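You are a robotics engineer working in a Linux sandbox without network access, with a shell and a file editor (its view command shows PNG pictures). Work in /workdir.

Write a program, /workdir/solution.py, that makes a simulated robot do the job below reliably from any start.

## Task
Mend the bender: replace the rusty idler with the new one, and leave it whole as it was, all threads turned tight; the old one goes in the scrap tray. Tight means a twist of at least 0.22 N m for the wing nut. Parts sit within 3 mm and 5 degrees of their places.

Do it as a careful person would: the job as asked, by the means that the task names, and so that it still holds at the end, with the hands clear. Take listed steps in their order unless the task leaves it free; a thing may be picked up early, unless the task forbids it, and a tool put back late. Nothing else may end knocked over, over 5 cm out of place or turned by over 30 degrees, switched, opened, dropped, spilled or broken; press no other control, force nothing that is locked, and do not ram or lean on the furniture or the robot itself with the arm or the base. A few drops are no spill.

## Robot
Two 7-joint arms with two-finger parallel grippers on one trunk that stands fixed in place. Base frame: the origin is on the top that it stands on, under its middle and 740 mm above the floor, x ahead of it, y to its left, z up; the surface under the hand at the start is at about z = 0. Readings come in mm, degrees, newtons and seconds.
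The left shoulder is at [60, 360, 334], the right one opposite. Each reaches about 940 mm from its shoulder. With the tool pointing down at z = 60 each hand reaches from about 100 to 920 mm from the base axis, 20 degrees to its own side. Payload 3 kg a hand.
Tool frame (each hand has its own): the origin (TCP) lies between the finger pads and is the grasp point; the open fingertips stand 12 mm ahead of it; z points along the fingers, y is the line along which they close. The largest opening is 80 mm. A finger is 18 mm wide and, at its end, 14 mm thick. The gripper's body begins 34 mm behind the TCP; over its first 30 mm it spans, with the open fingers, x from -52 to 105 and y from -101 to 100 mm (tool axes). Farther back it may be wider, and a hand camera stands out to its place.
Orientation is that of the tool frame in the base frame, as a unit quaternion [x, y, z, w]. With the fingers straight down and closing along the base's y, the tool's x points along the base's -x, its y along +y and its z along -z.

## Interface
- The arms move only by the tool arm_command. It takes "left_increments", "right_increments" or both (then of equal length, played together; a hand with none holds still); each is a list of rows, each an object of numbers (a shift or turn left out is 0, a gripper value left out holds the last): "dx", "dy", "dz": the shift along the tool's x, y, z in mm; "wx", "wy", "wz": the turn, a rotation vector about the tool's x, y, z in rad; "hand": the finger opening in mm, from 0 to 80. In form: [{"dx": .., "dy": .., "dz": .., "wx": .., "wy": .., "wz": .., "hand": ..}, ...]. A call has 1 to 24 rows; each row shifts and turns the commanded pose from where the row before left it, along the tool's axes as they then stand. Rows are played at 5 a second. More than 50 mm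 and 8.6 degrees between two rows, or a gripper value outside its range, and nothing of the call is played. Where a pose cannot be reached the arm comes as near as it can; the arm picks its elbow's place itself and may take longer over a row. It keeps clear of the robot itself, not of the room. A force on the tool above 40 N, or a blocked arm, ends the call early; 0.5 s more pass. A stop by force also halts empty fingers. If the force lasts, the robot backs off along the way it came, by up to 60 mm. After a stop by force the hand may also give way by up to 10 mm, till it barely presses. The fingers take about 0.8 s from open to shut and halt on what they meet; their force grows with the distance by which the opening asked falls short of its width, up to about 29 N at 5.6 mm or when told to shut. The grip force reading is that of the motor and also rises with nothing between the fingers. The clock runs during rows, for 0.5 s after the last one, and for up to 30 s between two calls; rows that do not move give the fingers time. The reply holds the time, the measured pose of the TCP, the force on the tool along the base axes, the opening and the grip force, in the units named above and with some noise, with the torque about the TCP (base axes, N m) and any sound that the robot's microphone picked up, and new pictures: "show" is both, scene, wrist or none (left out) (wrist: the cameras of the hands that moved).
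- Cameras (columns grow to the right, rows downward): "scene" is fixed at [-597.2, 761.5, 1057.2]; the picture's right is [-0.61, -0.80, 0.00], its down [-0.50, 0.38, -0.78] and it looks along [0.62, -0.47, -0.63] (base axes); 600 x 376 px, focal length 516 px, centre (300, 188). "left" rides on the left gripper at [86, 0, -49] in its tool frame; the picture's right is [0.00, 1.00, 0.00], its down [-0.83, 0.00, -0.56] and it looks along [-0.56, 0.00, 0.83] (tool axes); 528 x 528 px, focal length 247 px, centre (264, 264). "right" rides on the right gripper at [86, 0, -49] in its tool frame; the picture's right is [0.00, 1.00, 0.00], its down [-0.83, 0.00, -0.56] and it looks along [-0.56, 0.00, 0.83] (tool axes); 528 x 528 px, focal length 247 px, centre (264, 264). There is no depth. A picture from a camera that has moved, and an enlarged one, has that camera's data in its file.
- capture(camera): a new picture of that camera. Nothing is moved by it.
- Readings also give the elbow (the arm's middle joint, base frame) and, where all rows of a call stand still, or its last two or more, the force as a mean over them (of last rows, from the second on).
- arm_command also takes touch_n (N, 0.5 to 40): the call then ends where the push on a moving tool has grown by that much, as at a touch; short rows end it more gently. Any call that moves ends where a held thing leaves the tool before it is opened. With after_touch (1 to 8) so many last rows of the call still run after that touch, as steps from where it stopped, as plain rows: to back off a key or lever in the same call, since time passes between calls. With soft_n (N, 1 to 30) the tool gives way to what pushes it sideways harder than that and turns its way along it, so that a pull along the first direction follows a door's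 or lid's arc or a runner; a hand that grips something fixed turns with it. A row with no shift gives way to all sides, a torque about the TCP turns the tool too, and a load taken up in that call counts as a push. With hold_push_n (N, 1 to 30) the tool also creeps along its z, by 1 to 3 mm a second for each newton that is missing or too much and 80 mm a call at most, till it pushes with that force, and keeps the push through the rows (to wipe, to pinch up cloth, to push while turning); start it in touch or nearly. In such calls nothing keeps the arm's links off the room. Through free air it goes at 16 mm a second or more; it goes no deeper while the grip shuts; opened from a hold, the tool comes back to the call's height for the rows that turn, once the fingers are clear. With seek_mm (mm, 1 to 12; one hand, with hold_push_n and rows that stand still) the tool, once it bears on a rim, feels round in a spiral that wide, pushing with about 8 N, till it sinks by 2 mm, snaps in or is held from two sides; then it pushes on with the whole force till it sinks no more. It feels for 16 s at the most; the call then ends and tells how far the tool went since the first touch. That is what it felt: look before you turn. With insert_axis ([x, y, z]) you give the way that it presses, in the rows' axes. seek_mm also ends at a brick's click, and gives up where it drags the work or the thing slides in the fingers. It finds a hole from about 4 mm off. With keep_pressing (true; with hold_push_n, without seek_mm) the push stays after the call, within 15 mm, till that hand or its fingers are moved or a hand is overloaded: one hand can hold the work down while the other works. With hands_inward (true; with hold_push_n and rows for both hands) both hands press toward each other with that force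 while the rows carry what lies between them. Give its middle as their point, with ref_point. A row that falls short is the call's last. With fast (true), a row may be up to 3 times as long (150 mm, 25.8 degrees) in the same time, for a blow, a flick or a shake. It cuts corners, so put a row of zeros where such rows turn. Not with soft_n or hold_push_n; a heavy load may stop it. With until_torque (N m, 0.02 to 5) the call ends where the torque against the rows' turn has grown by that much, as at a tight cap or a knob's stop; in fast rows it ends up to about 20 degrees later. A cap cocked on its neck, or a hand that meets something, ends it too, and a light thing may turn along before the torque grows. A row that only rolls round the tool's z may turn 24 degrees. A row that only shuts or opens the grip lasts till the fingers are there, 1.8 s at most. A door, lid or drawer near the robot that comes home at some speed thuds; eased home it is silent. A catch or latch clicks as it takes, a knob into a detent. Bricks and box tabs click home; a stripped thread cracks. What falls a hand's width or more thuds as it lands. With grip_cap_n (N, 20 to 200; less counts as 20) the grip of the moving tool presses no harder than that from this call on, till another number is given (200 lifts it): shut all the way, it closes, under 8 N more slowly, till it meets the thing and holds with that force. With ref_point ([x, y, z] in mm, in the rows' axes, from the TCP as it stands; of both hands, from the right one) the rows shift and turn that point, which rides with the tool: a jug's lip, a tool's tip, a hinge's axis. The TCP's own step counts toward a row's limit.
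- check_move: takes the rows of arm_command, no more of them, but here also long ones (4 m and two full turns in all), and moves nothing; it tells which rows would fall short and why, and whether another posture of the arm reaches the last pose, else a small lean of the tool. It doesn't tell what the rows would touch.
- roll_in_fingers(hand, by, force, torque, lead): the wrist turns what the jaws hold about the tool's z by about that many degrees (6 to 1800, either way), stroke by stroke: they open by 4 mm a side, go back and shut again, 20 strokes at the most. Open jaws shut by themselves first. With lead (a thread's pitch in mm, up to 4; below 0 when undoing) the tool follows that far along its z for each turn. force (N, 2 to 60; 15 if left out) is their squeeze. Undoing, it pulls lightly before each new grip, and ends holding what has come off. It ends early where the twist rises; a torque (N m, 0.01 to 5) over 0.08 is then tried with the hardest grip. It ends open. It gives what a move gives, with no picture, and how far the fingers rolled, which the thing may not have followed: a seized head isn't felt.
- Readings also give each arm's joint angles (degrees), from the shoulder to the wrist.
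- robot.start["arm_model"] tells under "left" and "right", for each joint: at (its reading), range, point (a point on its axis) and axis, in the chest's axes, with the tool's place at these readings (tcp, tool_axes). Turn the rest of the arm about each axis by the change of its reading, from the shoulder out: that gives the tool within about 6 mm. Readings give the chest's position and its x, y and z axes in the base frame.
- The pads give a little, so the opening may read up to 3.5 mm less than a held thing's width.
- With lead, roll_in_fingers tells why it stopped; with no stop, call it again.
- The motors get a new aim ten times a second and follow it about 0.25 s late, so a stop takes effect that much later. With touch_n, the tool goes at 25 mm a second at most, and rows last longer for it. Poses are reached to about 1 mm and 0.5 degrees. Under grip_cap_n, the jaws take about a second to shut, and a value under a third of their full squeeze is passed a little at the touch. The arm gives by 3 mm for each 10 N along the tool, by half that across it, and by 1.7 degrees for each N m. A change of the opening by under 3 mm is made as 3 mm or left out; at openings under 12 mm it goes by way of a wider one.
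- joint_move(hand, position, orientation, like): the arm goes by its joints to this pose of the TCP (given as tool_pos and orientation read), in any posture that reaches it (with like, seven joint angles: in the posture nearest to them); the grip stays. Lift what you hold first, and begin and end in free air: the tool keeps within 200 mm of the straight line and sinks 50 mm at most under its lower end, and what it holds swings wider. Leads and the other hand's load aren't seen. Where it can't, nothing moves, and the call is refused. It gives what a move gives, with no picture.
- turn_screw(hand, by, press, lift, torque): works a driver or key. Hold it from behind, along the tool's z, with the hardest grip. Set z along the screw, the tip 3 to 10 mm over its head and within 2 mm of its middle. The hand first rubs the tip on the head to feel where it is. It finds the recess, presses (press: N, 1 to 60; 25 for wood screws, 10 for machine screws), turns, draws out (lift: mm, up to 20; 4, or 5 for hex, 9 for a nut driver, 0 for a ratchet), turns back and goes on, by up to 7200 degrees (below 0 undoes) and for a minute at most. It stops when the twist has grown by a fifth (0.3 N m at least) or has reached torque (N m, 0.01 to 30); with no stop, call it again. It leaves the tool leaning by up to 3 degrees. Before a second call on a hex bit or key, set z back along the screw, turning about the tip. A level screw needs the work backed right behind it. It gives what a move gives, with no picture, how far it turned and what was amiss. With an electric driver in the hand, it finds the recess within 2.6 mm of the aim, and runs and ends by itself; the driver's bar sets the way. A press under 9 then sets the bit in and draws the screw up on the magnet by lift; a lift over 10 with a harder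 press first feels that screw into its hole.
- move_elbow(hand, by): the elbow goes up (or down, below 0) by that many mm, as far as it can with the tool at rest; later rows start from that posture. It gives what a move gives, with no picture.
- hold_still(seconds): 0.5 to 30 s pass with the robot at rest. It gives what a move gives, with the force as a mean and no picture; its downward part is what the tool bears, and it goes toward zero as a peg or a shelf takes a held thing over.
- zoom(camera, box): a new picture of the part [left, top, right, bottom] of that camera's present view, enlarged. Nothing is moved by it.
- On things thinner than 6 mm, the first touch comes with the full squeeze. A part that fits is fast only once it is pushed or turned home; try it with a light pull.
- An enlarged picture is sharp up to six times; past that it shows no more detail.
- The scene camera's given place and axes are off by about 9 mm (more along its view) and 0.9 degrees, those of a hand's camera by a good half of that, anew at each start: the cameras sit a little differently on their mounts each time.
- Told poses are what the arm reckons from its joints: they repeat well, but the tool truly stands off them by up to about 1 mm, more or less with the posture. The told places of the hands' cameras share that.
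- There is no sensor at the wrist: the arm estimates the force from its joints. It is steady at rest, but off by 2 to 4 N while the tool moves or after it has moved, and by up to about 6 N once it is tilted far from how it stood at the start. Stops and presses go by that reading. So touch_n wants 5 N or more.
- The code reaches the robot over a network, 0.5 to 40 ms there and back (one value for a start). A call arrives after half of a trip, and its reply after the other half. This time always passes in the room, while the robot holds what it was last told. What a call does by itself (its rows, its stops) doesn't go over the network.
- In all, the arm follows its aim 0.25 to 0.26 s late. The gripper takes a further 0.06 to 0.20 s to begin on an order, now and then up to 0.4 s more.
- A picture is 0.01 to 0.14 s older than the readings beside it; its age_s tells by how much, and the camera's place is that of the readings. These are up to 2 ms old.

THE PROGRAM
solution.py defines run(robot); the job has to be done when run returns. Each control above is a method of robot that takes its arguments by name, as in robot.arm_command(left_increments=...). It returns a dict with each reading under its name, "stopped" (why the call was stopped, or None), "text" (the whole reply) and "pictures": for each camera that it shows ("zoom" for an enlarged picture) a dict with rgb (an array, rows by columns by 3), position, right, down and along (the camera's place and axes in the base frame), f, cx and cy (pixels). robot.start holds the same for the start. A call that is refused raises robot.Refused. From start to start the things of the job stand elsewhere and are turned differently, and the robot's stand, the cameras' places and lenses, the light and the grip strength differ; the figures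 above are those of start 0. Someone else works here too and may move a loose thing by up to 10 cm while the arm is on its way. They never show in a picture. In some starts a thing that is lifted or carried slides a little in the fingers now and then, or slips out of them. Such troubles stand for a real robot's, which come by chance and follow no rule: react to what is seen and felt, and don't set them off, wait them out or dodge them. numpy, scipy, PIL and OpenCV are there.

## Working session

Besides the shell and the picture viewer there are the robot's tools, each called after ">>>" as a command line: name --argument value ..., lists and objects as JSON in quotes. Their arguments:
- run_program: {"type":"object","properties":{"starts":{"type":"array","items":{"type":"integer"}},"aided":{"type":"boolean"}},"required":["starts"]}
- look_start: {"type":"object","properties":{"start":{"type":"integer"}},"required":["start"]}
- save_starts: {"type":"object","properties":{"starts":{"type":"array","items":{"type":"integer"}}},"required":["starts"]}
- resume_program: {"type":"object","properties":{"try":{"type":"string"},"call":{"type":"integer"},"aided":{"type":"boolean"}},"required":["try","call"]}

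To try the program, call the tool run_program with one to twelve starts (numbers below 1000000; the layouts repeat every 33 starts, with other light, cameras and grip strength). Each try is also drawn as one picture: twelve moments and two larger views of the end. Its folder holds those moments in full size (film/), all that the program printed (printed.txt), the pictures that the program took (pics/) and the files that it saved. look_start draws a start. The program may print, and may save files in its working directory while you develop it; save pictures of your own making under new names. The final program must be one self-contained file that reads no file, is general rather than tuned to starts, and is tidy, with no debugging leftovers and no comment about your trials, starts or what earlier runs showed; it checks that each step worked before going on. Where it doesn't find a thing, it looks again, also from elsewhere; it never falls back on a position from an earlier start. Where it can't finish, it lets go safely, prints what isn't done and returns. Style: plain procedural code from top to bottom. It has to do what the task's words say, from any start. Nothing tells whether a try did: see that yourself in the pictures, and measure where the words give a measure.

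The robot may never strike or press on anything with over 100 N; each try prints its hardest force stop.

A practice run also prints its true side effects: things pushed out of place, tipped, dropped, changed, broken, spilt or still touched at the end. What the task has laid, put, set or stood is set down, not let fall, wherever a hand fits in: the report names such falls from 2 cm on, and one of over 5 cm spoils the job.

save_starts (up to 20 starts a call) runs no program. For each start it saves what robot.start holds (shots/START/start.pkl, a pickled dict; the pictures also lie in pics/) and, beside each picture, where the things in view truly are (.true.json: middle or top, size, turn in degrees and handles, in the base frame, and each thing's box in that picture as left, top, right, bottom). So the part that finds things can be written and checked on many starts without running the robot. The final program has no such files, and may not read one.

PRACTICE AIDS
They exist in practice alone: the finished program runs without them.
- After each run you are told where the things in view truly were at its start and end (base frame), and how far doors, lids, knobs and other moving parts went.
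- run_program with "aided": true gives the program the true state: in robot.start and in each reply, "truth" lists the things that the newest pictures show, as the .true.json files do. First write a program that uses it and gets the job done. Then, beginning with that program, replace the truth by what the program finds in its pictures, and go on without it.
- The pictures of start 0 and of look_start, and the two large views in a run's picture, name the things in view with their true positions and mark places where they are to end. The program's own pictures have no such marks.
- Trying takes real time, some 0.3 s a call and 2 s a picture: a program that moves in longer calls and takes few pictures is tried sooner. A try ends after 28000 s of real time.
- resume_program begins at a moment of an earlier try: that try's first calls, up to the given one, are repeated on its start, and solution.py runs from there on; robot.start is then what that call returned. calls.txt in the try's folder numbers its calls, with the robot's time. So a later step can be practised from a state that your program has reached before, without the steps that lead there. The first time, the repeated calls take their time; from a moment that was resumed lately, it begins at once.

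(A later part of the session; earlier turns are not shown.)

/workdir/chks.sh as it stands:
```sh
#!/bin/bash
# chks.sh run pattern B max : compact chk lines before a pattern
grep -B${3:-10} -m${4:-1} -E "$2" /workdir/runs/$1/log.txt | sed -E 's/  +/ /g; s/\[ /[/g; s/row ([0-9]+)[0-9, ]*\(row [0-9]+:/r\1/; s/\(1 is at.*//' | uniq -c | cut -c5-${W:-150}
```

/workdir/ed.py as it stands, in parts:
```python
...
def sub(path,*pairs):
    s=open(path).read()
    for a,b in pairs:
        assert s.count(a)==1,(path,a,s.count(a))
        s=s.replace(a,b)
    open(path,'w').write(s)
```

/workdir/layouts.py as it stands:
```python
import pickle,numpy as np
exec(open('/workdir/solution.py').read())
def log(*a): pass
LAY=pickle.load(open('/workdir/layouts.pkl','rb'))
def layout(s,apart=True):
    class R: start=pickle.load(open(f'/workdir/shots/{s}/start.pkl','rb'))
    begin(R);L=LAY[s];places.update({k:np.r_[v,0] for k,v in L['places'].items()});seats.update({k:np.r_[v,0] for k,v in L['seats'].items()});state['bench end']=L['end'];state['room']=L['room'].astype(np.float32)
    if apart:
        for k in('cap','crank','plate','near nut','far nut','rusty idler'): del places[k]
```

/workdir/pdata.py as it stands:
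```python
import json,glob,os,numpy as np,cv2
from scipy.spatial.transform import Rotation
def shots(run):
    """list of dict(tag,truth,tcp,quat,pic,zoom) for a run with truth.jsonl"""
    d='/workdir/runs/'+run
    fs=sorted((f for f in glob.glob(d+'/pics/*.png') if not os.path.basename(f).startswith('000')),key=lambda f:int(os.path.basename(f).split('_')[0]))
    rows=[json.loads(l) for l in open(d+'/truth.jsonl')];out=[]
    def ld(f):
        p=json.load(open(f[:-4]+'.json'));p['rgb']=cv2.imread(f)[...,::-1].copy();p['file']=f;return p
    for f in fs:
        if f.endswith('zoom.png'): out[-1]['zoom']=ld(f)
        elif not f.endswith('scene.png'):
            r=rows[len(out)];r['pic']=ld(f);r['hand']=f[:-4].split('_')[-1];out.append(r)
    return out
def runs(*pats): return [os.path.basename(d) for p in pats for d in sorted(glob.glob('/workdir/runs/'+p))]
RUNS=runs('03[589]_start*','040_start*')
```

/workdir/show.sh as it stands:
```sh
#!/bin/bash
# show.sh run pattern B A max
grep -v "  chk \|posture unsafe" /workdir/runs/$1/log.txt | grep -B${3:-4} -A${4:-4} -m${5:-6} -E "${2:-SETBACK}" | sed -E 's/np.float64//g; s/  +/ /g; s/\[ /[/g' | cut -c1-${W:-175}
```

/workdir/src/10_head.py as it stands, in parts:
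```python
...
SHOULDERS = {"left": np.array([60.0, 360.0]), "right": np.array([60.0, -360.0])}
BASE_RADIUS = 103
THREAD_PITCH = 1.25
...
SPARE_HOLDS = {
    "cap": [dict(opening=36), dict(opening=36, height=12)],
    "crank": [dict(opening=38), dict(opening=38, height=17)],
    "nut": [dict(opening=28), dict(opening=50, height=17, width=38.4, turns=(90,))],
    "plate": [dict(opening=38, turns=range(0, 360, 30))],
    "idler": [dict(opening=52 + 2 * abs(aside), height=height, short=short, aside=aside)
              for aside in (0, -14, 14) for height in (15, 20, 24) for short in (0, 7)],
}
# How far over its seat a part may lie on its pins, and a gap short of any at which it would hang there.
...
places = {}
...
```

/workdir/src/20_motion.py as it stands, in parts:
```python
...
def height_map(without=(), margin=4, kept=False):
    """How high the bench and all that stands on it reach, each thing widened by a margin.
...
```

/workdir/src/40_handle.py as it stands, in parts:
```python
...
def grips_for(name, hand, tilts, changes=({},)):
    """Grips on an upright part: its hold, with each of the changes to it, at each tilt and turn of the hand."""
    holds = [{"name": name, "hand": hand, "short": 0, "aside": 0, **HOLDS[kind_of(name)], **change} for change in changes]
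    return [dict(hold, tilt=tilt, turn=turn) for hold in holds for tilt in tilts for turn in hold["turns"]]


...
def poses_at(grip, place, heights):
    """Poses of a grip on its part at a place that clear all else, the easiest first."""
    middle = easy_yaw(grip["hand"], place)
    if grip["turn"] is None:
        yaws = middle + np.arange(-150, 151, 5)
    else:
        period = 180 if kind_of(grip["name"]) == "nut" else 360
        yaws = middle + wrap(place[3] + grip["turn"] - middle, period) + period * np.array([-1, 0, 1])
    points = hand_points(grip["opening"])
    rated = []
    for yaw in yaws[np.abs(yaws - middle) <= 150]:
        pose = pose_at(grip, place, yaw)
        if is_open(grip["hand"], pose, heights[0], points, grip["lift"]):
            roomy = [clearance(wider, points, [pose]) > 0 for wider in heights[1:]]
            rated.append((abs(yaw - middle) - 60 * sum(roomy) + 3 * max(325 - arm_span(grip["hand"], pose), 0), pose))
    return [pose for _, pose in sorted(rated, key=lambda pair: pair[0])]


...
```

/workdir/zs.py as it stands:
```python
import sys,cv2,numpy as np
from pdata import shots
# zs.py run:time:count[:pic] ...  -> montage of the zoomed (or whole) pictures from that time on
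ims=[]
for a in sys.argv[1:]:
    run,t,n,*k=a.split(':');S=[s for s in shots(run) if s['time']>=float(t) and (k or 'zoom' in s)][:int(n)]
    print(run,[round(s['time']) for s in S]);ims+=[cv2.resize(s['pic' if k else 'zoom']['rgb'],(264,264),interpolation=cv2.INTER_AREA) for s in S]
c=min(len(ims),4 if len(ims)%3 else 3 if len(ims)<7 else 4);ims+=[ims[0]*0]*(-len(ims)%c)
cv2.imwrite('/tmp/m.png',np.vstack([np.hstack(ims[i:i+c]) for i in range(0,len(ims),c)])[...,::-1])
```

```bash
cd /workdir && for s in 15 9; do grep -E "^P |^ [0-9]+ \[|Trace|SETB" runs/045_start$s/log.txt | sed -E "s/  +/ /g; s/the arm would meet/M/g; s/ would meet//g; s/'//g" | cut -c1-260; done
```

```text
 56 [455.5 718.4 355.1 51.8 0.3] F -1.2 -0.2 0.7 Tz -0.15 w 80.0 [-32, -4, -10, 118, 0, 66, 10] 
P 7 20 50 [45:ody; short by 24.0 mm and 0.0 degr, 50:ody; short by 37.0 mm and 0.0 degr]
P 7 20 55 ["55:s body; short by 6.0 mm and 0.0 d", "60:s body; short by 13.0 mm and 0.0 "]
P 7 20 60 ["60:s body; short by 11.0 mm and 0.0 "]
P 7 26 50 [45:ody; short by 18.0 mm and 0.0 degr]
P 7 26 55 ["55:s body; short by 6.0 mm and 0.0 d", "60:s body; short by 13.0 mm and 0.0 "]
P 7 26 60 ["60:s body; short by 11.0 mm and 0.0 "]
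P 12 20 50 [45:OK, 50:OK, 55:OK]
P 12 20 55 ["60:s body; short by 6.0 mm and 0.0 d", "65:s body; short by 11.0 mm and 0.0 "]
P 12 20 60 ["60:s body; short by 5.0 mm and 0.0 d", "65:s body; short by 11.0 mm and 0.0 "]
P 12 26 50 [45*:OK, 50:OK]
P 12 26 55 [55:OK, "60:s body; short by 6.0 mm and 0.0 d", "65:s body; short by 13.0 mm and 0.0 "]
P 12 26 60 ["60:s body; short by 5.0 mm and 0.0 d", "65:s body; short by 11.0 mm and 0.0 "]
P 12 26 65 ["70:s body; short by 15.0 mm and 0.0 "]
 64 [394.3 731.6 411.6 44.3 -0.1] F 1.3 -2.5 -0.4 Tz 0.04 w 80.0 [-36, -11, -11, 118, -2, 73, -2] 
P 0 26 65 ["87:s body; short by 19.0 mm and 0.0 "]
P 7 20 55 ["87:s body; short by 14.0 mm and 0.0 "]
P 7 20 60 ["87:s body; short by 13.0 mm and 0.0 "]
P 7 26 55 ["87:s body; short by 14.0 mm and 0.0 "]
P 7 26 60 ["87:s body; short by 13.0 mm and 0.0 "]
P 7 26 65 ["82:s body; short by 6.0 mm and 0.0 d", "87:s body; short by 11.0 mm and 0.0 "]
P 12 20 55 [82:ody; short by 37.0 mm and 0.0 degr, "87:s body; short by 8.0 mm and 0.0 d"]
P 12 20 60 [82*:OK, "87:s body; short by 8.0 mm and 0.0 d"]
P 12 26 55 [82:OK, "87:s body; short by 8.0 mm and 0.0 d"]
P 12 26 60 [82*:OK, "87:s body; short by 6.0 mm and 0.0 d"]
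P 12 26 65 [82*:OK, "87:s body; short by 6.0 mm and 0.0 d", "92:s body; short by 13.0 mm and 0.0 "]
```

```bash
cd /workdir && python3 - <<'E'
from ed import sub
sub('src/10_head.py',("BASE_RADIUS = 103","BASE_RADIUS = 100"),
('''    "idler": [dict(opening=52 + 2 * abs(aside), height=height, short=short, aside=aside)
              for aside in (0, -14, 14) for height in (15, 20, 24) for short in (0, 7)],
''','''    "idler": [dict(opening=50 + 2 * abs(aside), height=height, short=short, aside=aside)
              for short, aside in ((0, 0), (7, 0), (7, -14), (7, 14), (11.5, 0)) for height in (15, 20, 24)],
'''))
sub('src/40_handle.py',("np.arange(-150, 151, 5)","np.arange(-150, 151, 3)"))
E
./res.sh t_job.py -; python3 - <<'E'
exec(open('/workdir/layouts.py').read())
import time
for s in (15,9,1):
  layout(s);H=height_map(without=['new idler'],margin=2);t=time.time()
  for hand in ('right','left'):
      out=[]
      for g in grips_for('new idler',hand,range(-35,61,5),SPARE_HOLDS['idler']):
        P=poses_at(g,places['new idler'],[H])
        if P: out.append((g['short'],g['aside'],g['tilt'],g['height'],int(min(p[3] for p in P)),int(max(p[3] for p in P))))
      print(s,hand,out[:8],round(time.time()-t))
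E
```

```text
15 right [(7, 14, -35, 15, 181, 181), (7, 14, -35, 20, 181, 181), (7, 14, -35, 24, 181, 181), (11.5, 0, -35, 15, 172, 175), (11.5, 0, -35, 20, 172, 175), (11.5, 0, -35, 24, 172, 175)] 6
15 left [(11.5, 0, 50, 20, 48, 48), (11.5, 0, 50, 24, 48, 48)] 8
9 right [(7, 14, 25, 15, -21, -18), (7, 14, 30, 15, -21, -21), (7, 14, 25, 20, -21, -18), (7, 14, 30, 20, -21, -18), (7, 14, 25, 24, -21, -18), (7, 14, 30, 24, -21, -18)] 5
9 left [(7, 0, 60, 20, 82, 82), (7, 0, 60, 24, 82, 82), (11.5, 0, 55, 15, 82, 82), (11.5, 0, 55, 20, 82, 82), (11.5, 0, 60, 20, 79, 85), (11.5, 0, 55, 24, 82, 82), (11.5, 0, 60, 24, 79, 85)] 8
1 right [(0, 0, -35, 15, 146, 188), (0, 0, -30, 15, 155, 170), (0, 0, -35, 20, 143, 188), (0, 0, -30, 20, 155, 170), (0, 0, 50, 20, -24, -6), (0, 0, -35, 24, 143, 188), (0, 0, -30, 24, 155, 170), (0, 0, 50, 24, -24, -6)] 7
1 left [(0, 0, 55, 15, -39, -30), (0, 0, 50, 20, -33, -6), (0, 0, 55, 20, -39, -30), (0, 0, 60, 20, -39, -39), (0, 0, 50, 24, -33, -6), (0, 0, 55, 24, -39, -27), (0, 0, 60, 24, -39, -36), (7, 0, 50, 15, -36, -15)] 10
```

>>> run_program --starts '[231,233,234,237,239,240,241,246,247,251,259,261]' --aided true

```text
start 231: the program ran to its end; ended at 441 s after 356 calls; force stops 0; side effects: none; picture: runs/046_start231/film.png
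truly, at the start (base frame, mm): idler middle [106.0, 192.0, 31.0], turned -90.0 degrees; idler middle [232.0, 94.0, 15.0], turned -100.0 degrees; top plate middle [122.0, 150.0, 57.0], turned -90.0 degrees; crank middle [175.0, 150.0, 100.0], turned 0.0 degrees; wing nut middle [120.0, 242.0, 65.0], turned -90.0 degrees; wing nut middle [120.0, 58.0, 65.0], turned -90.0 degrees; shaft cap middle [137.0, 150.0, 102.0], turned -90.0 degrees; rusty idler middle [106.0, 108.0, 31.0], turned -90.0 degrees; scrap tray top [160.0, -170.0, 4.0], turned -90.0 degrees; rolled hoop middle [460.0, -310.0, 10.0], turned -90.0 degrees; rolled hoop middle [440.0, -150.0, 10.0], turned -90.0 degrees; leaflet middle [429.0, 367.0, 133.0], turned -84.0 degrees; scrap tray middle [160.0, -170.0, 15.0], turned -90.0 degrees
truly, at the end (base frame, mm): idler middle [106.0, 192.0, 31.0], turned -90.0 degrees; idler middle [232.0, 94.0, 15.0], turned -100.0 degrees; drive roller middle [136.0, 150.0, 59.0], turned -90.0 degrees; top plate middle [122.0, 150.0, 57.0], turned -90.0 degrees; crank middle [328.0, 46.0, 30.0], turned 1.0 degrees; wing nut middle [120.0, 242.0, 65.0], turned -90.0 degrees; wing nut middle [330.0, -149.0, 12.0], turned 102.0 degrees; shaft cap middle [285.0, -105.0, 10.0], turned -123.0 degrees; rusty idler middle [106.0, 108.0, 31.0], turned -90.0 degrees; scrap tray top [160.0, -170.0, 4.0], turned -90.0 degrees; leaflet middle [429.0, 367.0, 133.0], turned -84.0 degrees
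the hand has no room to turn the far nut
the hand has no room to turn the far nut
the hand has no room to turn the far nut
the hand has no room to turn the far nut
the hand has no room to turn the far nut
the hand has no room to turn the far nut
the hand has no room to turn the far nut
the hand has no room to turn the far nut
the hand has no room to turn the far nut
the hand has no room to turn the far nut
Not done: undo the far wing nut

start 233: the program ran to its end; ended at 1102 s after 661 calls; force stops 1, the hardest at 40 N; side effects: none; picture: runs/046_start233/film.png
truly, at the start (base frame, mm): idler middle [156.0, 142.0, 31.0], turned -90.0 degrees; idler middle [218.0, 300.0, 15.0], turned -11.0 degrees; top plate middle [172.0, 100.0, 57.0], turned -90.0 degrees; crank middle [225.0, 100.0, 100.0], turned 0.0 degrees; wing nut middle [170.0, 192.0, 65.0], turned -90.0 degrees; wing nut middle [170.0, 8.0, 65.0], turned -90.0 degrees; shaft cap middle [187.0, 100.0, 102.0], turned -90.0 degrees; rusty idler middle [156.0, 58.0, 31.0], turned -90.0 degrees; leaflet middle [389.0, 169.0, 133.0], turned -90.0 degrees; rolled hoop middle [490.0, -200.0, 10.0], turned -90.0 degrees
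truly, at the end (base frame, mm): idler middle [156.0, 142.0, 31.0], turned -90.0 degrees; idler middle [156.0, 58.0, 31.0], turned -49.0 degrees; drive roller middle [187.0, 100.0, 59.0], turned -90.0 degrees; top plate middle [172.0, 100.0, 57.0], turned -90.0 degrees; crank middle [226.0, 100.0, 100.0], turned 0.0 degrees; wing nut middle [170.0, 192.0, 65.0], turned 0.0 degrees; wing nut middle [170.0, 8.0, 65.0], turned 5.0 degrees; shaft cap middle [188.0, 100.0, 102.0], turned -89.0 degrees; rusty idler middle [224.0, -201.0, 19.0], turned 48.0 degrees; scrap tray top [210.0, -220.0, 4.0], turned -90.0 degrees; leaflet middle [389.0, 169.0, 133.0], turned -90.0 degrees
all done

start 234: the program ran to its end; ended at 445 s after 375 calls; force stops 0; side effects: none; picture: runs/046_start234/film.png
truly, at the start (base frame, mm): idler middle [106.0, 192.0, 31.0], turned -90.0 degrees; idler middle [206.0, 415.0, 15.0], turned 90.0 degrees; top plate middle [122.0, 150.0, 57.0], turned -90.0 degrees; crank middle [175.0, 150.0, 100.0], turned 0.0 degrees; wing nut middle [120.0, 58.0, 65.0], turned -90.0 degrees; shaft cap middle [137.0, 150.0, 102.0], turned -90.0 degrees; rusty idler middle [106.0, 108.0, 31.0], turned -90.0 degrees; scrap tray top [160.0, -170.0, 4.0], turned -90.0 degrees; rolled hoop middle [460.0, -310.0, 10.0], turned -90.0 degrees; rolled hoop middle [440.0, -150.0, 10.0], turned -90.0 degrees; leaflet middle [422.0, 374.0, 133.0], turned -88.0 degrees; scrap tray middle [160.0, -170.0, 15.0], turned -90.0 degrees
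truly, at the end (base frame, mm): idler middle [106.0, 192.0, 31.0], turned -90.0 degrees; idler middle [206.0, 415.0, 15.0], turned 90.0 degrees; drive roller middle [136.0, 150.0, 59.0], turned -91.0 degrees; top plate middle [122.0, 150.0, 57.0], turned -90.0 degrees; crank middle [404.0, 29.0, 30.0], turned 0.0 degrees; wing nut middle [120.0, 242.0, 65.0], turned -90.0 degrees; wing nut middle [331.0, -150.0, 12.0], turned 92.0 degrees; shaft cap middle [361.0, -76.0, 10.0], turned -128.0 degrees; rusty idler middle [106.0, 108.0, 31.0], turned -90.0 degrees; scrap tray top [160.0, -170.0, 4.0], turned -90.0 degrees; leaflet middle [422.0, 374.0, 133.0], turned -88.0 degrees
the hand has no room to turn the far nut
the hand has no room to turn the far nut
the hand has no room to turn the far nut
the hand has no room to turn the far nut
the hand has no room to turn the far nut
the hand has no room to turn the far nut
the hand has no room to turn the far nut
the hand has no room to turn the far nut
the hand has no room to turn the far nut
the hand has no room to turn the far nut
Not done: undo the far wing nut

start 237: the program ran to its end; ended at 1109 s after 661 calls; force stops 0; side effects: none; picture: runs/046_start237/film.png
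truly, at the start (base frame, mm): idler middle [156.0, 142.0, 31.0], turned -90.0 degrees; idler middle [283.0, 94.0, 15.0], turned 53.0 degrees; top plate middle [172.0, 100.0, 57.0], turned -90.0 degrees; crank middle [225.0, 100.0, 100.0], turned 0.0 degrees; wing nut middle [170.0, 192.0, 65.0], turned -90.0 degrees; wing nut middle [170.0, 8.0, 65.0], turned -90.0 degrees; shaft cap middle [187.0, 100.0, 102.0], turned -90.0 degrees; rusty idler middle [156.0, 58.0, 31.0], turned -90.0 degrees; leaflet middle [473.0, 189.0, 133.0], turned -95.0 degrees; rolled hoop middle [490.0, -200.0, 10.0], turned -90.0 degrees; rolled hoop middle [510.0, -360.0, 10.0], turned -90.0 degrees
truly, at the end (base frame, mm): idler middle [156.0, 142.0, 31.0], turned -90.0 degrees; idler middle [156.0, 59.0, 31.0], turned 16.0 degrees; drive roller middle [187.0, 100.0, 59.0], turned -90.0 degrees; top plate middle [172.0, 100.0, 57.0], turned -90.0 degrees; crank middle [226.0, 100.0, 100.0], turned 0.0 degrees; wing nut middle [170.0, 192.0, 65.0], turned 3.0 degrees; wing nut middle [170.0, 8.0, 65.0], turned -2.0 degrees; shaft cap middle [188.0, 100.0, 102.0], turned -90.0 degrees; rusty idler middle [225.0, -199.0, 19.0], turned 48.0 degrees; scrap tray top [210.0, -220.0, 4.0], turned -90.0 degrees; leaflet middle [473.0, 189.0, 133.0], turned -95.0 degrees
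all done

start 239: the program ran to its end; ended at 429 s after 370 calls; force stops 0; side effects: none; picture: runs/046_start239/film.png
truly, at the start (base frame, mm): idler middle [106.0, 192.0, 31.0], turned -90.0 degrees; idler middle [17.0, 150.0, 15.0], turned -119.0 degrees; top plate middle [122.0, 150.0, 57.0], turned -90.0 degrees; crank middle [175.0, 150.0, 100.0], turned 0.0 degrees; wing nut middle [120.0, 242.0, 65.0], turned -90.0 degrees; wing nut middle [120.0, 58.0, 65.0], turned -90.0 degrees; shaft cap middle [137.0, 150.0, 102.0], turned -90.0 degrees; scrap tray top [160.0, -170.0, 4.0], turned -90.0 degrees; rolled hoop middle [460.0, -310.0, 10.0], turned -90.0 degrees; leaflet middle [400.0, 269.0, 133.0], turned -106.0 degrees; rolled hoop middle [440.0, -150.0, 10.0], turned -90.0 degrees
truly, at the end (base frame, mm): idler middle [106.0, 192.0, 31.0], turned -90.0 degrees; idler middle [17.0, 150.0, 15.0], turned -119.0 degrees; drive roller middle [136.0, 150.0, 59.0], turned -90.0 degrees; top plate middle [121.0, 150.0, 57.0], turned -90.0 degrees; crank middle [359.0, -211.0, 30.0], turned 92.0 degrees; wing nut middle [120.0, 242.0, 65.0], turned -90.0 degrees; wing nut middle [151.0, -32.0, 12.0], turned 151.0 degrees; shaft cap middle [210.0, -15.0, 10.0], turned -114.0 degrees; scrap tray top [160.0, -170.0, 4.0], turned -90.0 degrees; leaflet middle [400.0, 269.0, 133.0], turned -106.0 degrees
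the hand has no room to turn the far nut
the hand has no room to turn the far nut
the hand has no room to turn the far nut
the hand has no room to turn the far nut
the hand has no room to turn the far nut
the hand has no room to turn the far nut
the hand has no room to turn the far nut
the hand has no room to turn the far nut
the hand has no room to turn the far nut
the hand has no room to turn the far nut
Not done: undo the far wing nut

start 240: the program ran to its end; ended at 427 s after 362 calls; force stops 0; side effects: none; picture: runs/046_start240/film.png
truly, at the start (base frame, mm): top plate middle [122.0, 150.0, 57.0], turned -90.0 degrees; crank middle [175.0, 150.0, 100.0], turned 0.0 degrees; wing nut middle [120.0, 242.0, 65.0], turned -90.0 degrees; shaft cap middle [137.0, 150.0, 102.0], turned -90.0 degrees; scrap tray top [160.0, -170.0, 4.0], turned -90.0 degrees; rolled hoop middle [460.0, -310.0, 10.0], turned -90.0 degrees; rolled hoop middle [440.0, -150.0, 10.0], turned -90.0 degrees; leaflet middle [403.0, 225.0, 133.0], turned -77.0 degrees
truly, at the end (base frame, mm): idler middle [106.0, 192.0, 31.0], turned -90.0 degrees; idler middle [188.0, 414.0, 15.0], turned 78.0 degrees; drive roller middle [136.0, 150.0, 59.0], turned -91.0 degrees; top plate middle [122.0, 150.0, 57.0], turned -90.0 degrees; crank middle [360.0, -211.0, 30.0], turned 90.0 degrees; wing nut middle [120.0, 242.0, 65.0], turned -90.0 degrees; wing nut middle [180.0, -30.0, 12.0], turned 127.0 degrees; shaft cap middle [226.0, 45.0, 10.0], turned -74.0 degrees; scrap tray top [160.0, -170.0, 4.0], turned -90.0 degrees; leaflet middle [403.0, 225.0, 133.0], turned -77.0 degrees
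the hand has no room to turn the far nut
the hand has no room to turn the far nut
the hand has no room to turn the far nut
the hand has no room to turn the far nut
the hand has no room to turn the far nut
the hand has no room to turn the far nut
the hand has no room to turn the far nut
the hand has no room to turn the far nut
the hand has no room to turn the far nut
the hand has no room to turn the far nut
Not done: undo the far wing nut

start 241: the program ran to its end; ended at 419 s after 352 calls; force stops 0; side effects: none; picture: runs/046_start241/film.png
truly, at the start (base frame, mm): idler middle [106.0, 192.0, 31.0], turned -90.0 degrees; idler middle [262.0, 65.0, 15.0], turned 33.0 degrees; top plate middle [122.0, 150.0, 57.0], turned -90.0 degrees; crank middle [175.0, 150.0, 100.0], turned 0.0 degrees; wing nut middle [120.0, 242.0, 65.0], turned -90.0 degrees; wing nut middle [120.0, 58.0, 65.0], turned -90.0 degrees; shaft cap middle [137.0, 150.0, 102.0], turned -90.0 degrees; rusty idler middle [106.0, 108.0, 31.0], turned -90.0 degrees; scrap tray top [160.0, -170.0, 4.0], turned -90.0 degrees; leaflet middle [379.0, 405.0, 133.0], turned -77.0 degrees; rolled hoop middle [460.0, -310.0, 10.0], turned -90.0 degrees; rolled hoop middle [440.0, -150.0, 10.0], turned -90.0 degrees
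truly, at the end (base frame, mm): idler middle [106.0, 192.0, 31.0], turned -90.0 degrees; idler middle [262.0, 65.0, 15.0], turned 33.0 degrees; drive roller middle [136.0, 150.0, 59.0], turned -90.0 degrees; top plate middle [122.0, 150.0, 57.0], turned -90.0 degrees; crank middle [328.0, -103.0, 30.0], turned 2.0 degrees; wing nut middle [120.0, 242.0, 65.0], turned -90.0 degrees; wing nut middle [450.0, 30.0, 12.0], turned 117.0 degrees; shaft cap middle [390.0, 45.0, 10.0], turned -124.0 degrees; rusty idler middle [106.0, 108.0, 31.0], turned -90.0 degrees; scrap tray top [160.0, -170.0, 4.0], turned -90.0 degrees; leaflet middle [379.0, 405.0, 133.0], turned -77.0 degrees
the hand has no room to turn the far nut
the hand has no room to turn the far nut
the hand has no room to turn the far nut
the hand has no room to turn the far nut
the hand has no room to turn the far nut
the hand has no room to turn the far nut
the hand has no room to turn the far nut
the hand has no room to turn the far nut
the hand has no room to turn the far nut
the hand has no room to turn the far nut
Not done: undo the far wing nut

start 246: the program ran to its end; ended at 664 s after 468 calls; force stops 0; side effects: none; picture: runs/046_start246/film.png
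truly, at the start (base frame, mm): idler middle [106.0, 192.0, 31.0], turned -90.0 degrees; idler middle [166.0, 401.0, 15.0], turned -87.0 degrees; top plate middle [122.0, 150.0, 57.0], turned -90.0 degrees; crank middle [175.0, 150.0, 100.0], turned 0.0 degrees; wing nut middle [120.0, 242.0, 65.0], turned -90.0 degrees; wing nut middle [120.0, 58.0, 65.0], turned -90.0 degrees; shaft cap middle [137.0, 150.0, 102.0], turned -90.0 degrees; rusty idler middle [106.0, 108.0, 31.0], turned -90.0 degrees; leaflet middle [408.0, 394.0, 133.0], turned -81.0 degrees; rolled hoop middle [460.0, -310.0, 10.0], turned -90.0 degrees; rolled hoop middle [440.0, -150.0, 10.0], turned -90.0 degrees; scrap tray middle [160.0, -170.0, 15.0], turned -90.0 degrees
truly, at the end (base frame, mm): idler middle [106.0, 192.0, 31.0], turned -90.0 degrees; idler middle [166.0, 401.0, 15.0], turned -87.0 degrees; drive roller middle [136.0, 150.0, 59.0], turned -90.0 degrees; top plate middle [122.0, 150.0, 57.0], turned -90.0 degrees; crank middle [434.0, 45.0, 30.0], turned -1.0 degrees; wing nut middle [120.0, 242.0, 65.0], turned -90.0 degrees; wing nut middle [330.0, -149.0, 12.0], turned 102.0 degrees; shaft cap middle [361.0, -75.0, 10.0], turned -128.0 degrees; rusty idler middle [106.0, 108.0, 31.0], turned -90.0 degrees; scrap tray top [160.0, -170.0, 4.0], turned -90.0 degrees; leaflet middle [408.0, 394.0, 133.0], turned -81.0 degrees
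the crank slipped out of the fingers
the fingers did not close on the crank
the hand has no room to turn the far nut
the hand has no room to turn the far nut
the hand has no room to turn the far nut
the hand has no room to turn the far nut
the hand has no room to turn the far nut
the hand has no room to turn the far nut
the hand has no room to turn the far nut
the hand has no room to turn the far nut
the hand has no room to turn the far nut
the hand has no room to turn the far nut
Not done: undo the far wing nut

start 247: the program ran to its end; ended at 445 s after 378 calls; force stops 0; side effects: none; picture: runs/046_start247/film.png
truly, at the start (base frame, mm): idler middle [106.0, 192.0, 31.0], turned -90.0 degrees; top plate middle [122.0, 150.0, 57.0], turned -90.0 degrees; crank middle [175.0, 150.0, 100.0], turned 0.0 degrees; wing nut middle [120.0, 242.0, 65.0], turned -90.0 degrees; wing nut middle [120.0, 58.0, 65.0], turned -90.0 degrees; shaft cap middle [137.0, 150.0, 102.0], turned -90.0 degrees; rusty idler middle [106.0, 108.0, 31.0], turned -90.0 degrees; scrap tray top [160.0, -170.0, 4.0], turned -90.0 degrees; leaflet middle [385.0, 409.0, 133.0], turned -85.0 degrees; rolled hoop middle [460.0, -310.0, 10.0], turned -90.0 degrees; rolled hoop middle [440.0, -150.0, 10.0], turned -90.0 degrees; scrap tray middle [160.0, -170.0, 15.0], turned -90.0 degrees
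truly, at the end (base frame, mm): idler middle [106.0, 192.0, 31.0], turned -90.0 degrees; idler middle [105.0, 511.0, 15.0], turned -58.0 degrees; drive roller middle [136.0, 150.0, 59.0], turned -90.0 degrees; top plate middle [122.0, 150.0, 57.0], turned -90.0 degrees; crank middle [435.0, 76.0, 30.0], turned 46.0 degrees; wing nut middle [120.0, 242.0, 65.0], turned -90.0 degrees; wing nut middle [331.0, -149.0, 12.0], turned 97.0 degrees; shaft cap middle [361.0, -75.0, 10.0], turned -128.0 degrees; rusty idler middle [106.0, 108.0, 31.0], turned -90.0 degrees; scrap tray top [160.0, -170.0, 4.0], turned -90.0 degrees; leaflet middle [385.0, 409.0, 133.0], turned -85.0 degrees
the hand has no room to turn the far nut
the hand has no room to turn the far nut
the hand has no room to turn the far nut
the hand has no room to turn the far nut
the hand has no room to turn the far nut
the hand has no room to turn the far nut
the hand has no room to turn the far nut
the hand has no room to turn the far nut
the hand has no room to turn the far nut
the hand has no room to turn the far nut
Not done: undo the far wing nut

start 251: the program ran to its end; ended at 1336 s after 824 calls; force stops 0; side effects: none; picture: runs/046_start251/film.png
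truly, at the start (base frame, mm): idler middle [156.0, 42.0, 31.0], turned -90.0 degrees; drive roller middle [186.0, 0.0, 59.0], turned -90.0 degrees; top plate middle [172.0, 0.0, 57.0], turned -90.0 degrees; crank middle [225.0, 0.0, 100.0], turned 0.0 degrees; wing nut middle [170.0, 92.0, 65.0], turned -90.0 degrees; wing nut middle [170.0, -92.0, 65.0], turned -90.0 degrees; shaft cap middle [187.0, 0.0, 102.0], turned -90.0 degrees; rusty idler middle [156.0, -42.0, 31.0], turned -90.0 degrees; rolled hoop middle [490.0, -300.0, 10.0], turned -90.0 degrees; rolled hoop middle [510.0, -460.0, 10.0], turned -90.0 degrees; leaflet middle [425.0, 280.0, 133.0], turned -111.0 degrees
truly, at the end (base frame, mm): idler middle [156.0, 42.0, 31.0], turned -90.0 degrees; idler middle [156.0, -42.0, 31.0], turned 180.0 degrees; drive roller middle [186.0, 0.0, 59.0], turned -90.0 degrees; top plate middle [171.0, 1.0, 57.0], turned -90.0 degrees; crank middle [225.0, 0.0, 101.0], turned -1.0 degrees; wing nut middle [170.0, 92.0, 65.0], turned 23.0 degrees; wing nut middle [170.0, -92.0, 65.0], turned -46.0 degrees; shaft cap middle [187.0, 0.0, 102.0], turned -90.0 degrees; leaflet middle [425.0, 280.0, 133.0], turned -111.0 degrees
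the rusty idler slipped out of the fingers
all done

start 259: the program ran to its end; ended at 458 s after 370 calls; force stops 0; side effects: none; picture: runs/046_start259/film.png
truly, at the start (base frame, mm): idler middle [106.0, 192.0, 31.0], turned -90.0 degrees; idler middle [10.0, 149.0, 15.0], turned -163.0 degrees; top plate middle [122.0, 150.0, 57.0], turned -90.0 degrees; crank middle [175.0, 150.0, 100.0], turned 0.0 degrees; wing nut middle [120.0, 242.0, 65.0], turned -90.0 degrees; wing nut middle [120.0, 58.0, 65.0], turned -90.0 degrees; shaft cap middle [137.0, 150.0, 102.0], turned -90.0 degrees; rusty idler middle [106.0, 108.0, 31.0], turned -90.0 degrees; rolled hoop middle [460.0, -310.0, 10.0], turned -90.0 degrees; rolled hoop middle [440.0, -150.0, 10.0], turned -90.0 degrees; leaflet middle [429.0, 397.0, 133.0], turned -86.0 degrees; scrap tray middle [160.0, -170.0, 15.0], turned -90.0 degrees
truly, at the end (base frame, mm): idler middle [106.0, 192.0, 31.0], turned -90.0 degrees; idler middle [10.0, 149.0, 15.0], turned -163.0 degrees; drive roller middle [136.0, 150.0, 59.0], turned -90.0 degrees; top plate middle [122.0, 150.0, 57.0], turned -90.0 degrees; crank middle [405.0, 46.0, 30.0], turned 2.0 degrees; wing nut middle [120.0, 242.0, 65.0], turned -90.0 degrees; wing nut middle [181.0, -16.0, 12.0], turned 135.0 degrees; shaft cap middle [330.0, -151.0, 10.0], turned -134.0 degrees; rusty idler middle [106.0, 108.0, 31.0], turned -90.0 degrees; scrap tray top [160.0, -170.0, 4.0], turned -90.0 degrees; leaflet middle [429.0, 397.0, 133.0], turned -86.0 degrees
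the right hand did not get through: out of reach
the hand has no room to turn the far nut
the hand has no room to turn the far nut
the hand has no room to turn the far nut
the hand has no room to turn the far nut
the hand has no room to turn the far nut
the hand has no room to turn the far nut
the hand has no room to turn the far nut
the hand has no room to turn the far nut
the hand has no room to turn the far nut
Not done: undo the far wing nut

start 261: the program ran to its end; ended at 1195 s after 728 calls; force stops 1, the hardest at 40 N; side effects: none; picture: runs/046_start261/film.png
truly, at the start (base frame, mm): idler middle [156.0, 142.0, 31.0], turned -90.0 degrees; idler middle [71.0, 230.0, 15.0], turned 171.0 degrees; top plate middle [172.0, 100.0, 57.0], turned -90.0 degrees; crank middle [225.0, 100.0, 100.0], turned 0.0 degrees; wing nut middle [170.0, 192.0, 65.0], turned -90.0 degrees; wing nut middle [170.0, 8.0, 65.0], turned -90.0 degrees; shaft cap middle [187.0, 100.0, 102.0], turned -90.0 degrees; rusty idler middle [156.0, 58.0, 31.0], turned -90.0 degrees; scrap tray top [210.0, -220.0, 4.0], turned -90.0 degrees; leaflet middle [448.0, 388.0, 133.0], turned -73.0 degrees; rolled hoop middle [490.0, -200.0, 10.0], turned -90.0 degrees; rolled hoop middle [510.0, -360.0, 10.0], turned -90.0 degrees
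truly, at the end (base frame, mm): idler middle [156.0, 142.0, 31.0], turned -90.0 degrees; idler middle [156.0, 58.0, 31.0], turned 159.0 degrees; drive roller middle [186.0, 100.0, 59.0], turned -91.0 degrees; top plate middle [172.0, 100.0, 57.0], turned -90.0 degrees; crank middle [225.0, 99.0, 101.0], turned -1.0 degrees; wing nut middle [170.0, 192.0, 65.0], turned -7.0 degrees; wing nut middle [170.0, 8.0, 65.0], turned -171.0 degrees; shaft cap middle [186.0, 100.0, 101.0], turned -90.0 degrees; rusty idler middle [226.0, -198.0, 19.0], turned 49.0 degrees; scrap tray top [210.0, -220.0, 4.0], turned -90.0 degrees; leaflet middle [448.0, 388.0, 133.0], turned -73.0 degrees
all done
```

```bash
cd /workdir && ./chks.sh 046_start231 "SETBACK" 9; echo; ./show.sh 046_start233 "swing" 1 0 9;  W=200 ./show.sh 046_start259 "SETBACK the right" 3 1 1; ./show.sh 046_start246 "SETBACK the fingers" 8 6 1; grep -h "STOP" runs/046_start{233,261}/log.txt | grep -i "force" | cut -c1-220
```

```text
  1 stroke 100 60.6 304 [119.1 58.4 72.6 265.1 0.2] F 2.2 -0.3 2.6 Tz 0.14 w 15.6 [52, 12, 26, 151, -19, 18, -169] 
  1  pull 3.5 305 [119.4 57.9 76.1 264.8 0.1] F 2.0 -1.3 -1.6 Tz -0.04 w 15.6 [52, 12, 27, 151, -18, 19, -170] 
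  1  lifted 308 [120.6 57.8 95.9 264.7 -0. ] F 1.0 -0.9 -1.7 Tz -0.08 w 15.6 [48, 8, 31, 152, -10, 22, -176] 
  1 set near nut gap 0.2 321 [330.1 -149. 12.2 82.9 0.3] F 0.1 -1.4 3.4 Tz 0.19 w 15.6 [43, 18, -1, 162, 16, 0, -57] 
  1 == done 2 undo the near wing nut cpu 2.2 t 324.5
  1  chk [119.4 241.9 65. -24.6 32. ] r17 the arm would meet the robot's body; short by 5.0 mm and 0.0 
  1  chk [119.4 241.9 65. -24.6 32. ] r18 the arm would meet the robot's body; short by 6.0 mm and 0.0 
  1  chk [119.4 241.9 65. -24.6 32. ] r19 the arm would meet the robot's body; short by 5.0 mm and 0.0 
  1  chk [119.4 241.9 65. -24.6 32. ] r19 the arm would meet the robot's body; short by 7.0 mm and 0.0 
  1 SETBACK the hand has no room to turn the far nut

locate bender [168.9 108. 0. -0.2 0. 0. ] 0.49
 swing 22 [188. 109.5 194.4 1.9 15.4] F 0.0 -2.3 0.2 Tz -0.04 w 79.9 [62, 4, 8, 134, 19, 49, 56] 
--
== done 1 take off the crank cpu 0.5 t 94.1
 swing 95 [395.5 -354.3 106. 45.1 8. ] F -1.6 -0.9 -0.9 Tz 0.06 w 54.0 [31, -6, -31, 163, -18, 29, -29] 
 swing 96 [395.4 -354.3 106.1 45.1 8. ] F 0.2 -0.2 -0.7 Tz -0.01 w 54.0 [16, -5, -15, 164, -14, 28, -31] 
 swing 98 [395.5 -354.2 106.1 45.1 8. ] F -0.1 -0.3 -0.4 Tz 0.0 w 54.0 [8, -5, -6, 164, -13, 28, -32] 
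--
== done 2 undo the near wing nut cpu 2.0 t 273.9
 swing 275 [194.5 -74.5 105.4 70.6 0.1] F 1.4 -3.3 0.3 Tz 0.03 w 52.2 [89, -10, -29, 171, -15, 19, 4] 
 swing 276 [194.5 -74.3 105.6 70.6 0.1] F 1.5 -0.8 -2.1 Tz 0.03 w 52.2 [76, -9, -13, 171, -6, 18, -2] 
 swing 277 [194.7 -74.3 105.6 70.6 0.1] F 1.3 -1.1 1.4 Tz 0.05 w 52.2 [66, -9, -2, 171, 0, 18, -6] 
--
== done 7 fit the top plate cpu 0.2 t 609.5
 swing 611 [186. 100.3 159.3 90.3 -0.1] F 1.0 -0.4 -0.2 Tz 0.04 w 49.7 [64, 4, 10, 142, -2, 34, -14] 
--
slide crank gap 0.0 1044 [185.9 100. 77. 0.1 0. ] F -0.5 -1.0 2.1 Tz 0.16 w 25.9 [60, 17, 13, 141, -10, 23, 82] 
 swing 1054 [169.5 119.6 195.4 91.5 14.7] F -0.5 -2.4 -0.4 Tz 0.18 w 79.9 [68, 8, 10, 126, -6, 60, -10] 
 swing 338 [155.3 224.4 149.7 -28.7 31.8] F 1.4 1.3 -0.6 Tz 0.08 w 51.5 [57, 22, 19, 122, 42, 38, 69] 
 swing 339 [155.1 224.3 150. -28.6 31.8] F 0.6 0.9 -0.8 Tz 0.02 w 51.5 [44, 24, 32, 123, 34, 35, 74] 
range [32. -94.6 -26.6]
SETBACK the right hand did not get through: out of reach
 344 [120.5 242.9 86.6 -28.7 31.9] F 0.3 1.4 -0.4 Tz 0.12 w 51.5 [49, 34, 32, 120, 33, 26, 74] 
 swing 186 [383.4 -382. 110.7 82. 55.3] F 1.8 0.6 -1.3 Tz -0.22 w 36.8 [49, 9, -29, 153, -50, 63, -22] 
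 swing 187 [383.1 -382.2 110.6 82. 55.3] F 2.2 0.4 -0.9 Tz -0.3 w 36.8 [32, 8, -13, 153, -52, 64, -20] 
 swing 188 [383. -382.1 110.5 82. 55.4] F 1.9 0.8 -2.3 Tz -0.13 w 36.8 [20, 8, 0, 153, -54, 66, -19] 
 on seat None 0.00
 fit crank up/free 0.93 sc 0.42
 close 3 [335.6 -423.9 30.2] 0.40 [351.6 -474.9 24.4] 0.42 slope 88
search crank [375.3 -434.8 0. 0. 0. 8. ] 3 [386.3 -439.1 0. -173. 71.7 82.2] TRUE [([337, -424, 30], -18, 9)]
upend crank [339.8 -512.9 18.4 -0.4 5. ] end 5 opening 26
SETBACK the fingers did not close on the crank
 240 [339.5 -512.4 18.4 -0.4 4.6] F 2.4 0.8 1.5 Tz -0.02 w 0.0 [-11, 15, -12, 165, 12, 5, -35] 
 swing 247 [345.6 -513.4 113.5 -0.6 4.8] F 3.1 -1.0 -1.6 Tz -0.13 w 51.9 [-12, -9, -17, 167, -10, 27, -19] 
 swing 248 [345.6 -513.5 113.7 -0.6 4.8] F 2.7 -0.8 -2.0 Tz -0.07 w 51.9 [-27, -9, -1, 167, -5, 27, -23] 
 swing 255 [328.8 -119.2 399. -0.1 25.1] F 0.1 0.0 -2.0 Tz 0.11 w 80.0 [17, -22, 14, 128, 17, 96, 28] 
 swing 256 [328.8 -119.1 399. 0. 25.1] F 0.6 -0.2 -0.9 Tz 0.13 w 80.0 [32, -22, 2, 129, 14, 94, 32] 
 swing 272 [386.5 -458.4 194.9 -88.2 15. ] F 0.1 -2.0 -3.4 Tz -0.09 w 80.0 [-16, -20, -6, 161, 16, 47, 55] 
```

```bash
cd /workdir && python3 zs.py 046_start246:200:3;  ./show.sh 046_start246 "SETBACK the crank slipped" 3 12 1 | grep -v swing; grep -h "STOP" runs/046_start{233,261}/log.txt | grep -v "torque grew\|sank" | cut -c1-220;  grep -h -B1 -A1 "press" runs/046_start233/log.txt | cut -c1-170 | tail -5
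```

```text
046_start246 [218, 222, 226]
grip right [136.3 150. 77. -1.1 0. ] [54, 10, 0, 0]
took crank 86 [135.5 150.1 76.6 -1.3 0.1] F 1.6 1.0 -0.5 Tz -0.02 w 26.1 [69, 21, 11, 134, -9, 26, 89] 
 lifted 89 [136.4 150.2 121.5 -1.4 -0. ] F 0.1 -0.1 -2.4 Tz -0.17 w 26.1 [68, 15, 13, 134, -6, 33, 87] 
SETBACK the crank slipped out of the fingers
 93 [360.9 58.2 100.7 -0. 6.8] F 1.5 0.1 -2.1 Tz -0.06 w 0.0 [39, 19, 14, 132, 2, 34, 50] 
 on seat [136.3 150. 67. -13.1 0. 0. ] 0.01
 fit crank up/free -0.58 sc 0.62
 close 3 [383.2 69.9 13.6] 0.39 [385.4 72.7 12.1] 0.62 slope 91
search crank [360.9 58.2 0. -1.1 0. 0. ] 3 [335.1 80.7 -0. -78. 88. 110.8] TRUE [([385, 73, 12], 34, 88)]
upend crank [425. 85.1 10.7 122.8 -25. ] end 55 opening 37
took crank 160 [425.2 85.4 10.8 122.6 -25.1] F 1.1 -0.6 -2.1 Tz 0.19 w 20.9 [40, 37, 8, 119, 48, 26, -121] 
 lifted 163 [425.3 85.5 27. 122.7 -24.6] F 2.0 -2.3 -2.3 Tz -0.04 w 20.9 [41, 34, 8, 120, 47, 28, -118] 
set crank gap -3.8 179 [375.3 -434.8 43.4 81.8 55.1] F 4.8 1.5 8.6 Tz -0.03 w 20.9 [78, 40, -58, 156, -28, 32, -35] 
 press 1083 [185.8 100.7 100.3 119.7   0.1] F -1.2 -3.4 7.1 Tz 0.15 w 24.8 [51, 14, 22, 142, -12, 26, -37]  
 press 1084 [185.7 100.6 100.2 119.7  -0.1] F -1.0 -3.9 12.3 Tz 0.17 w 24.5 [51, 14, 22, 142, -12, 26, -37]  
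 press 1085 [185.9 101.  100.2 119.7  -0.1] F -0.8 -5.2 17.9 Tz 0.14 w 24.5 [51, 14, 22, 142, -12, 26, -37]  
 press 1086 [186.  100.2  99.  119.7  -0.1] F 0.1 -4.3 19.5 Tz 0.05 w 24.5 [51, 14, 22, 142, -12, 26, -37]  ['heard: snap']
== done 11 press on the cap cpu 0.3 t 1089.7
```

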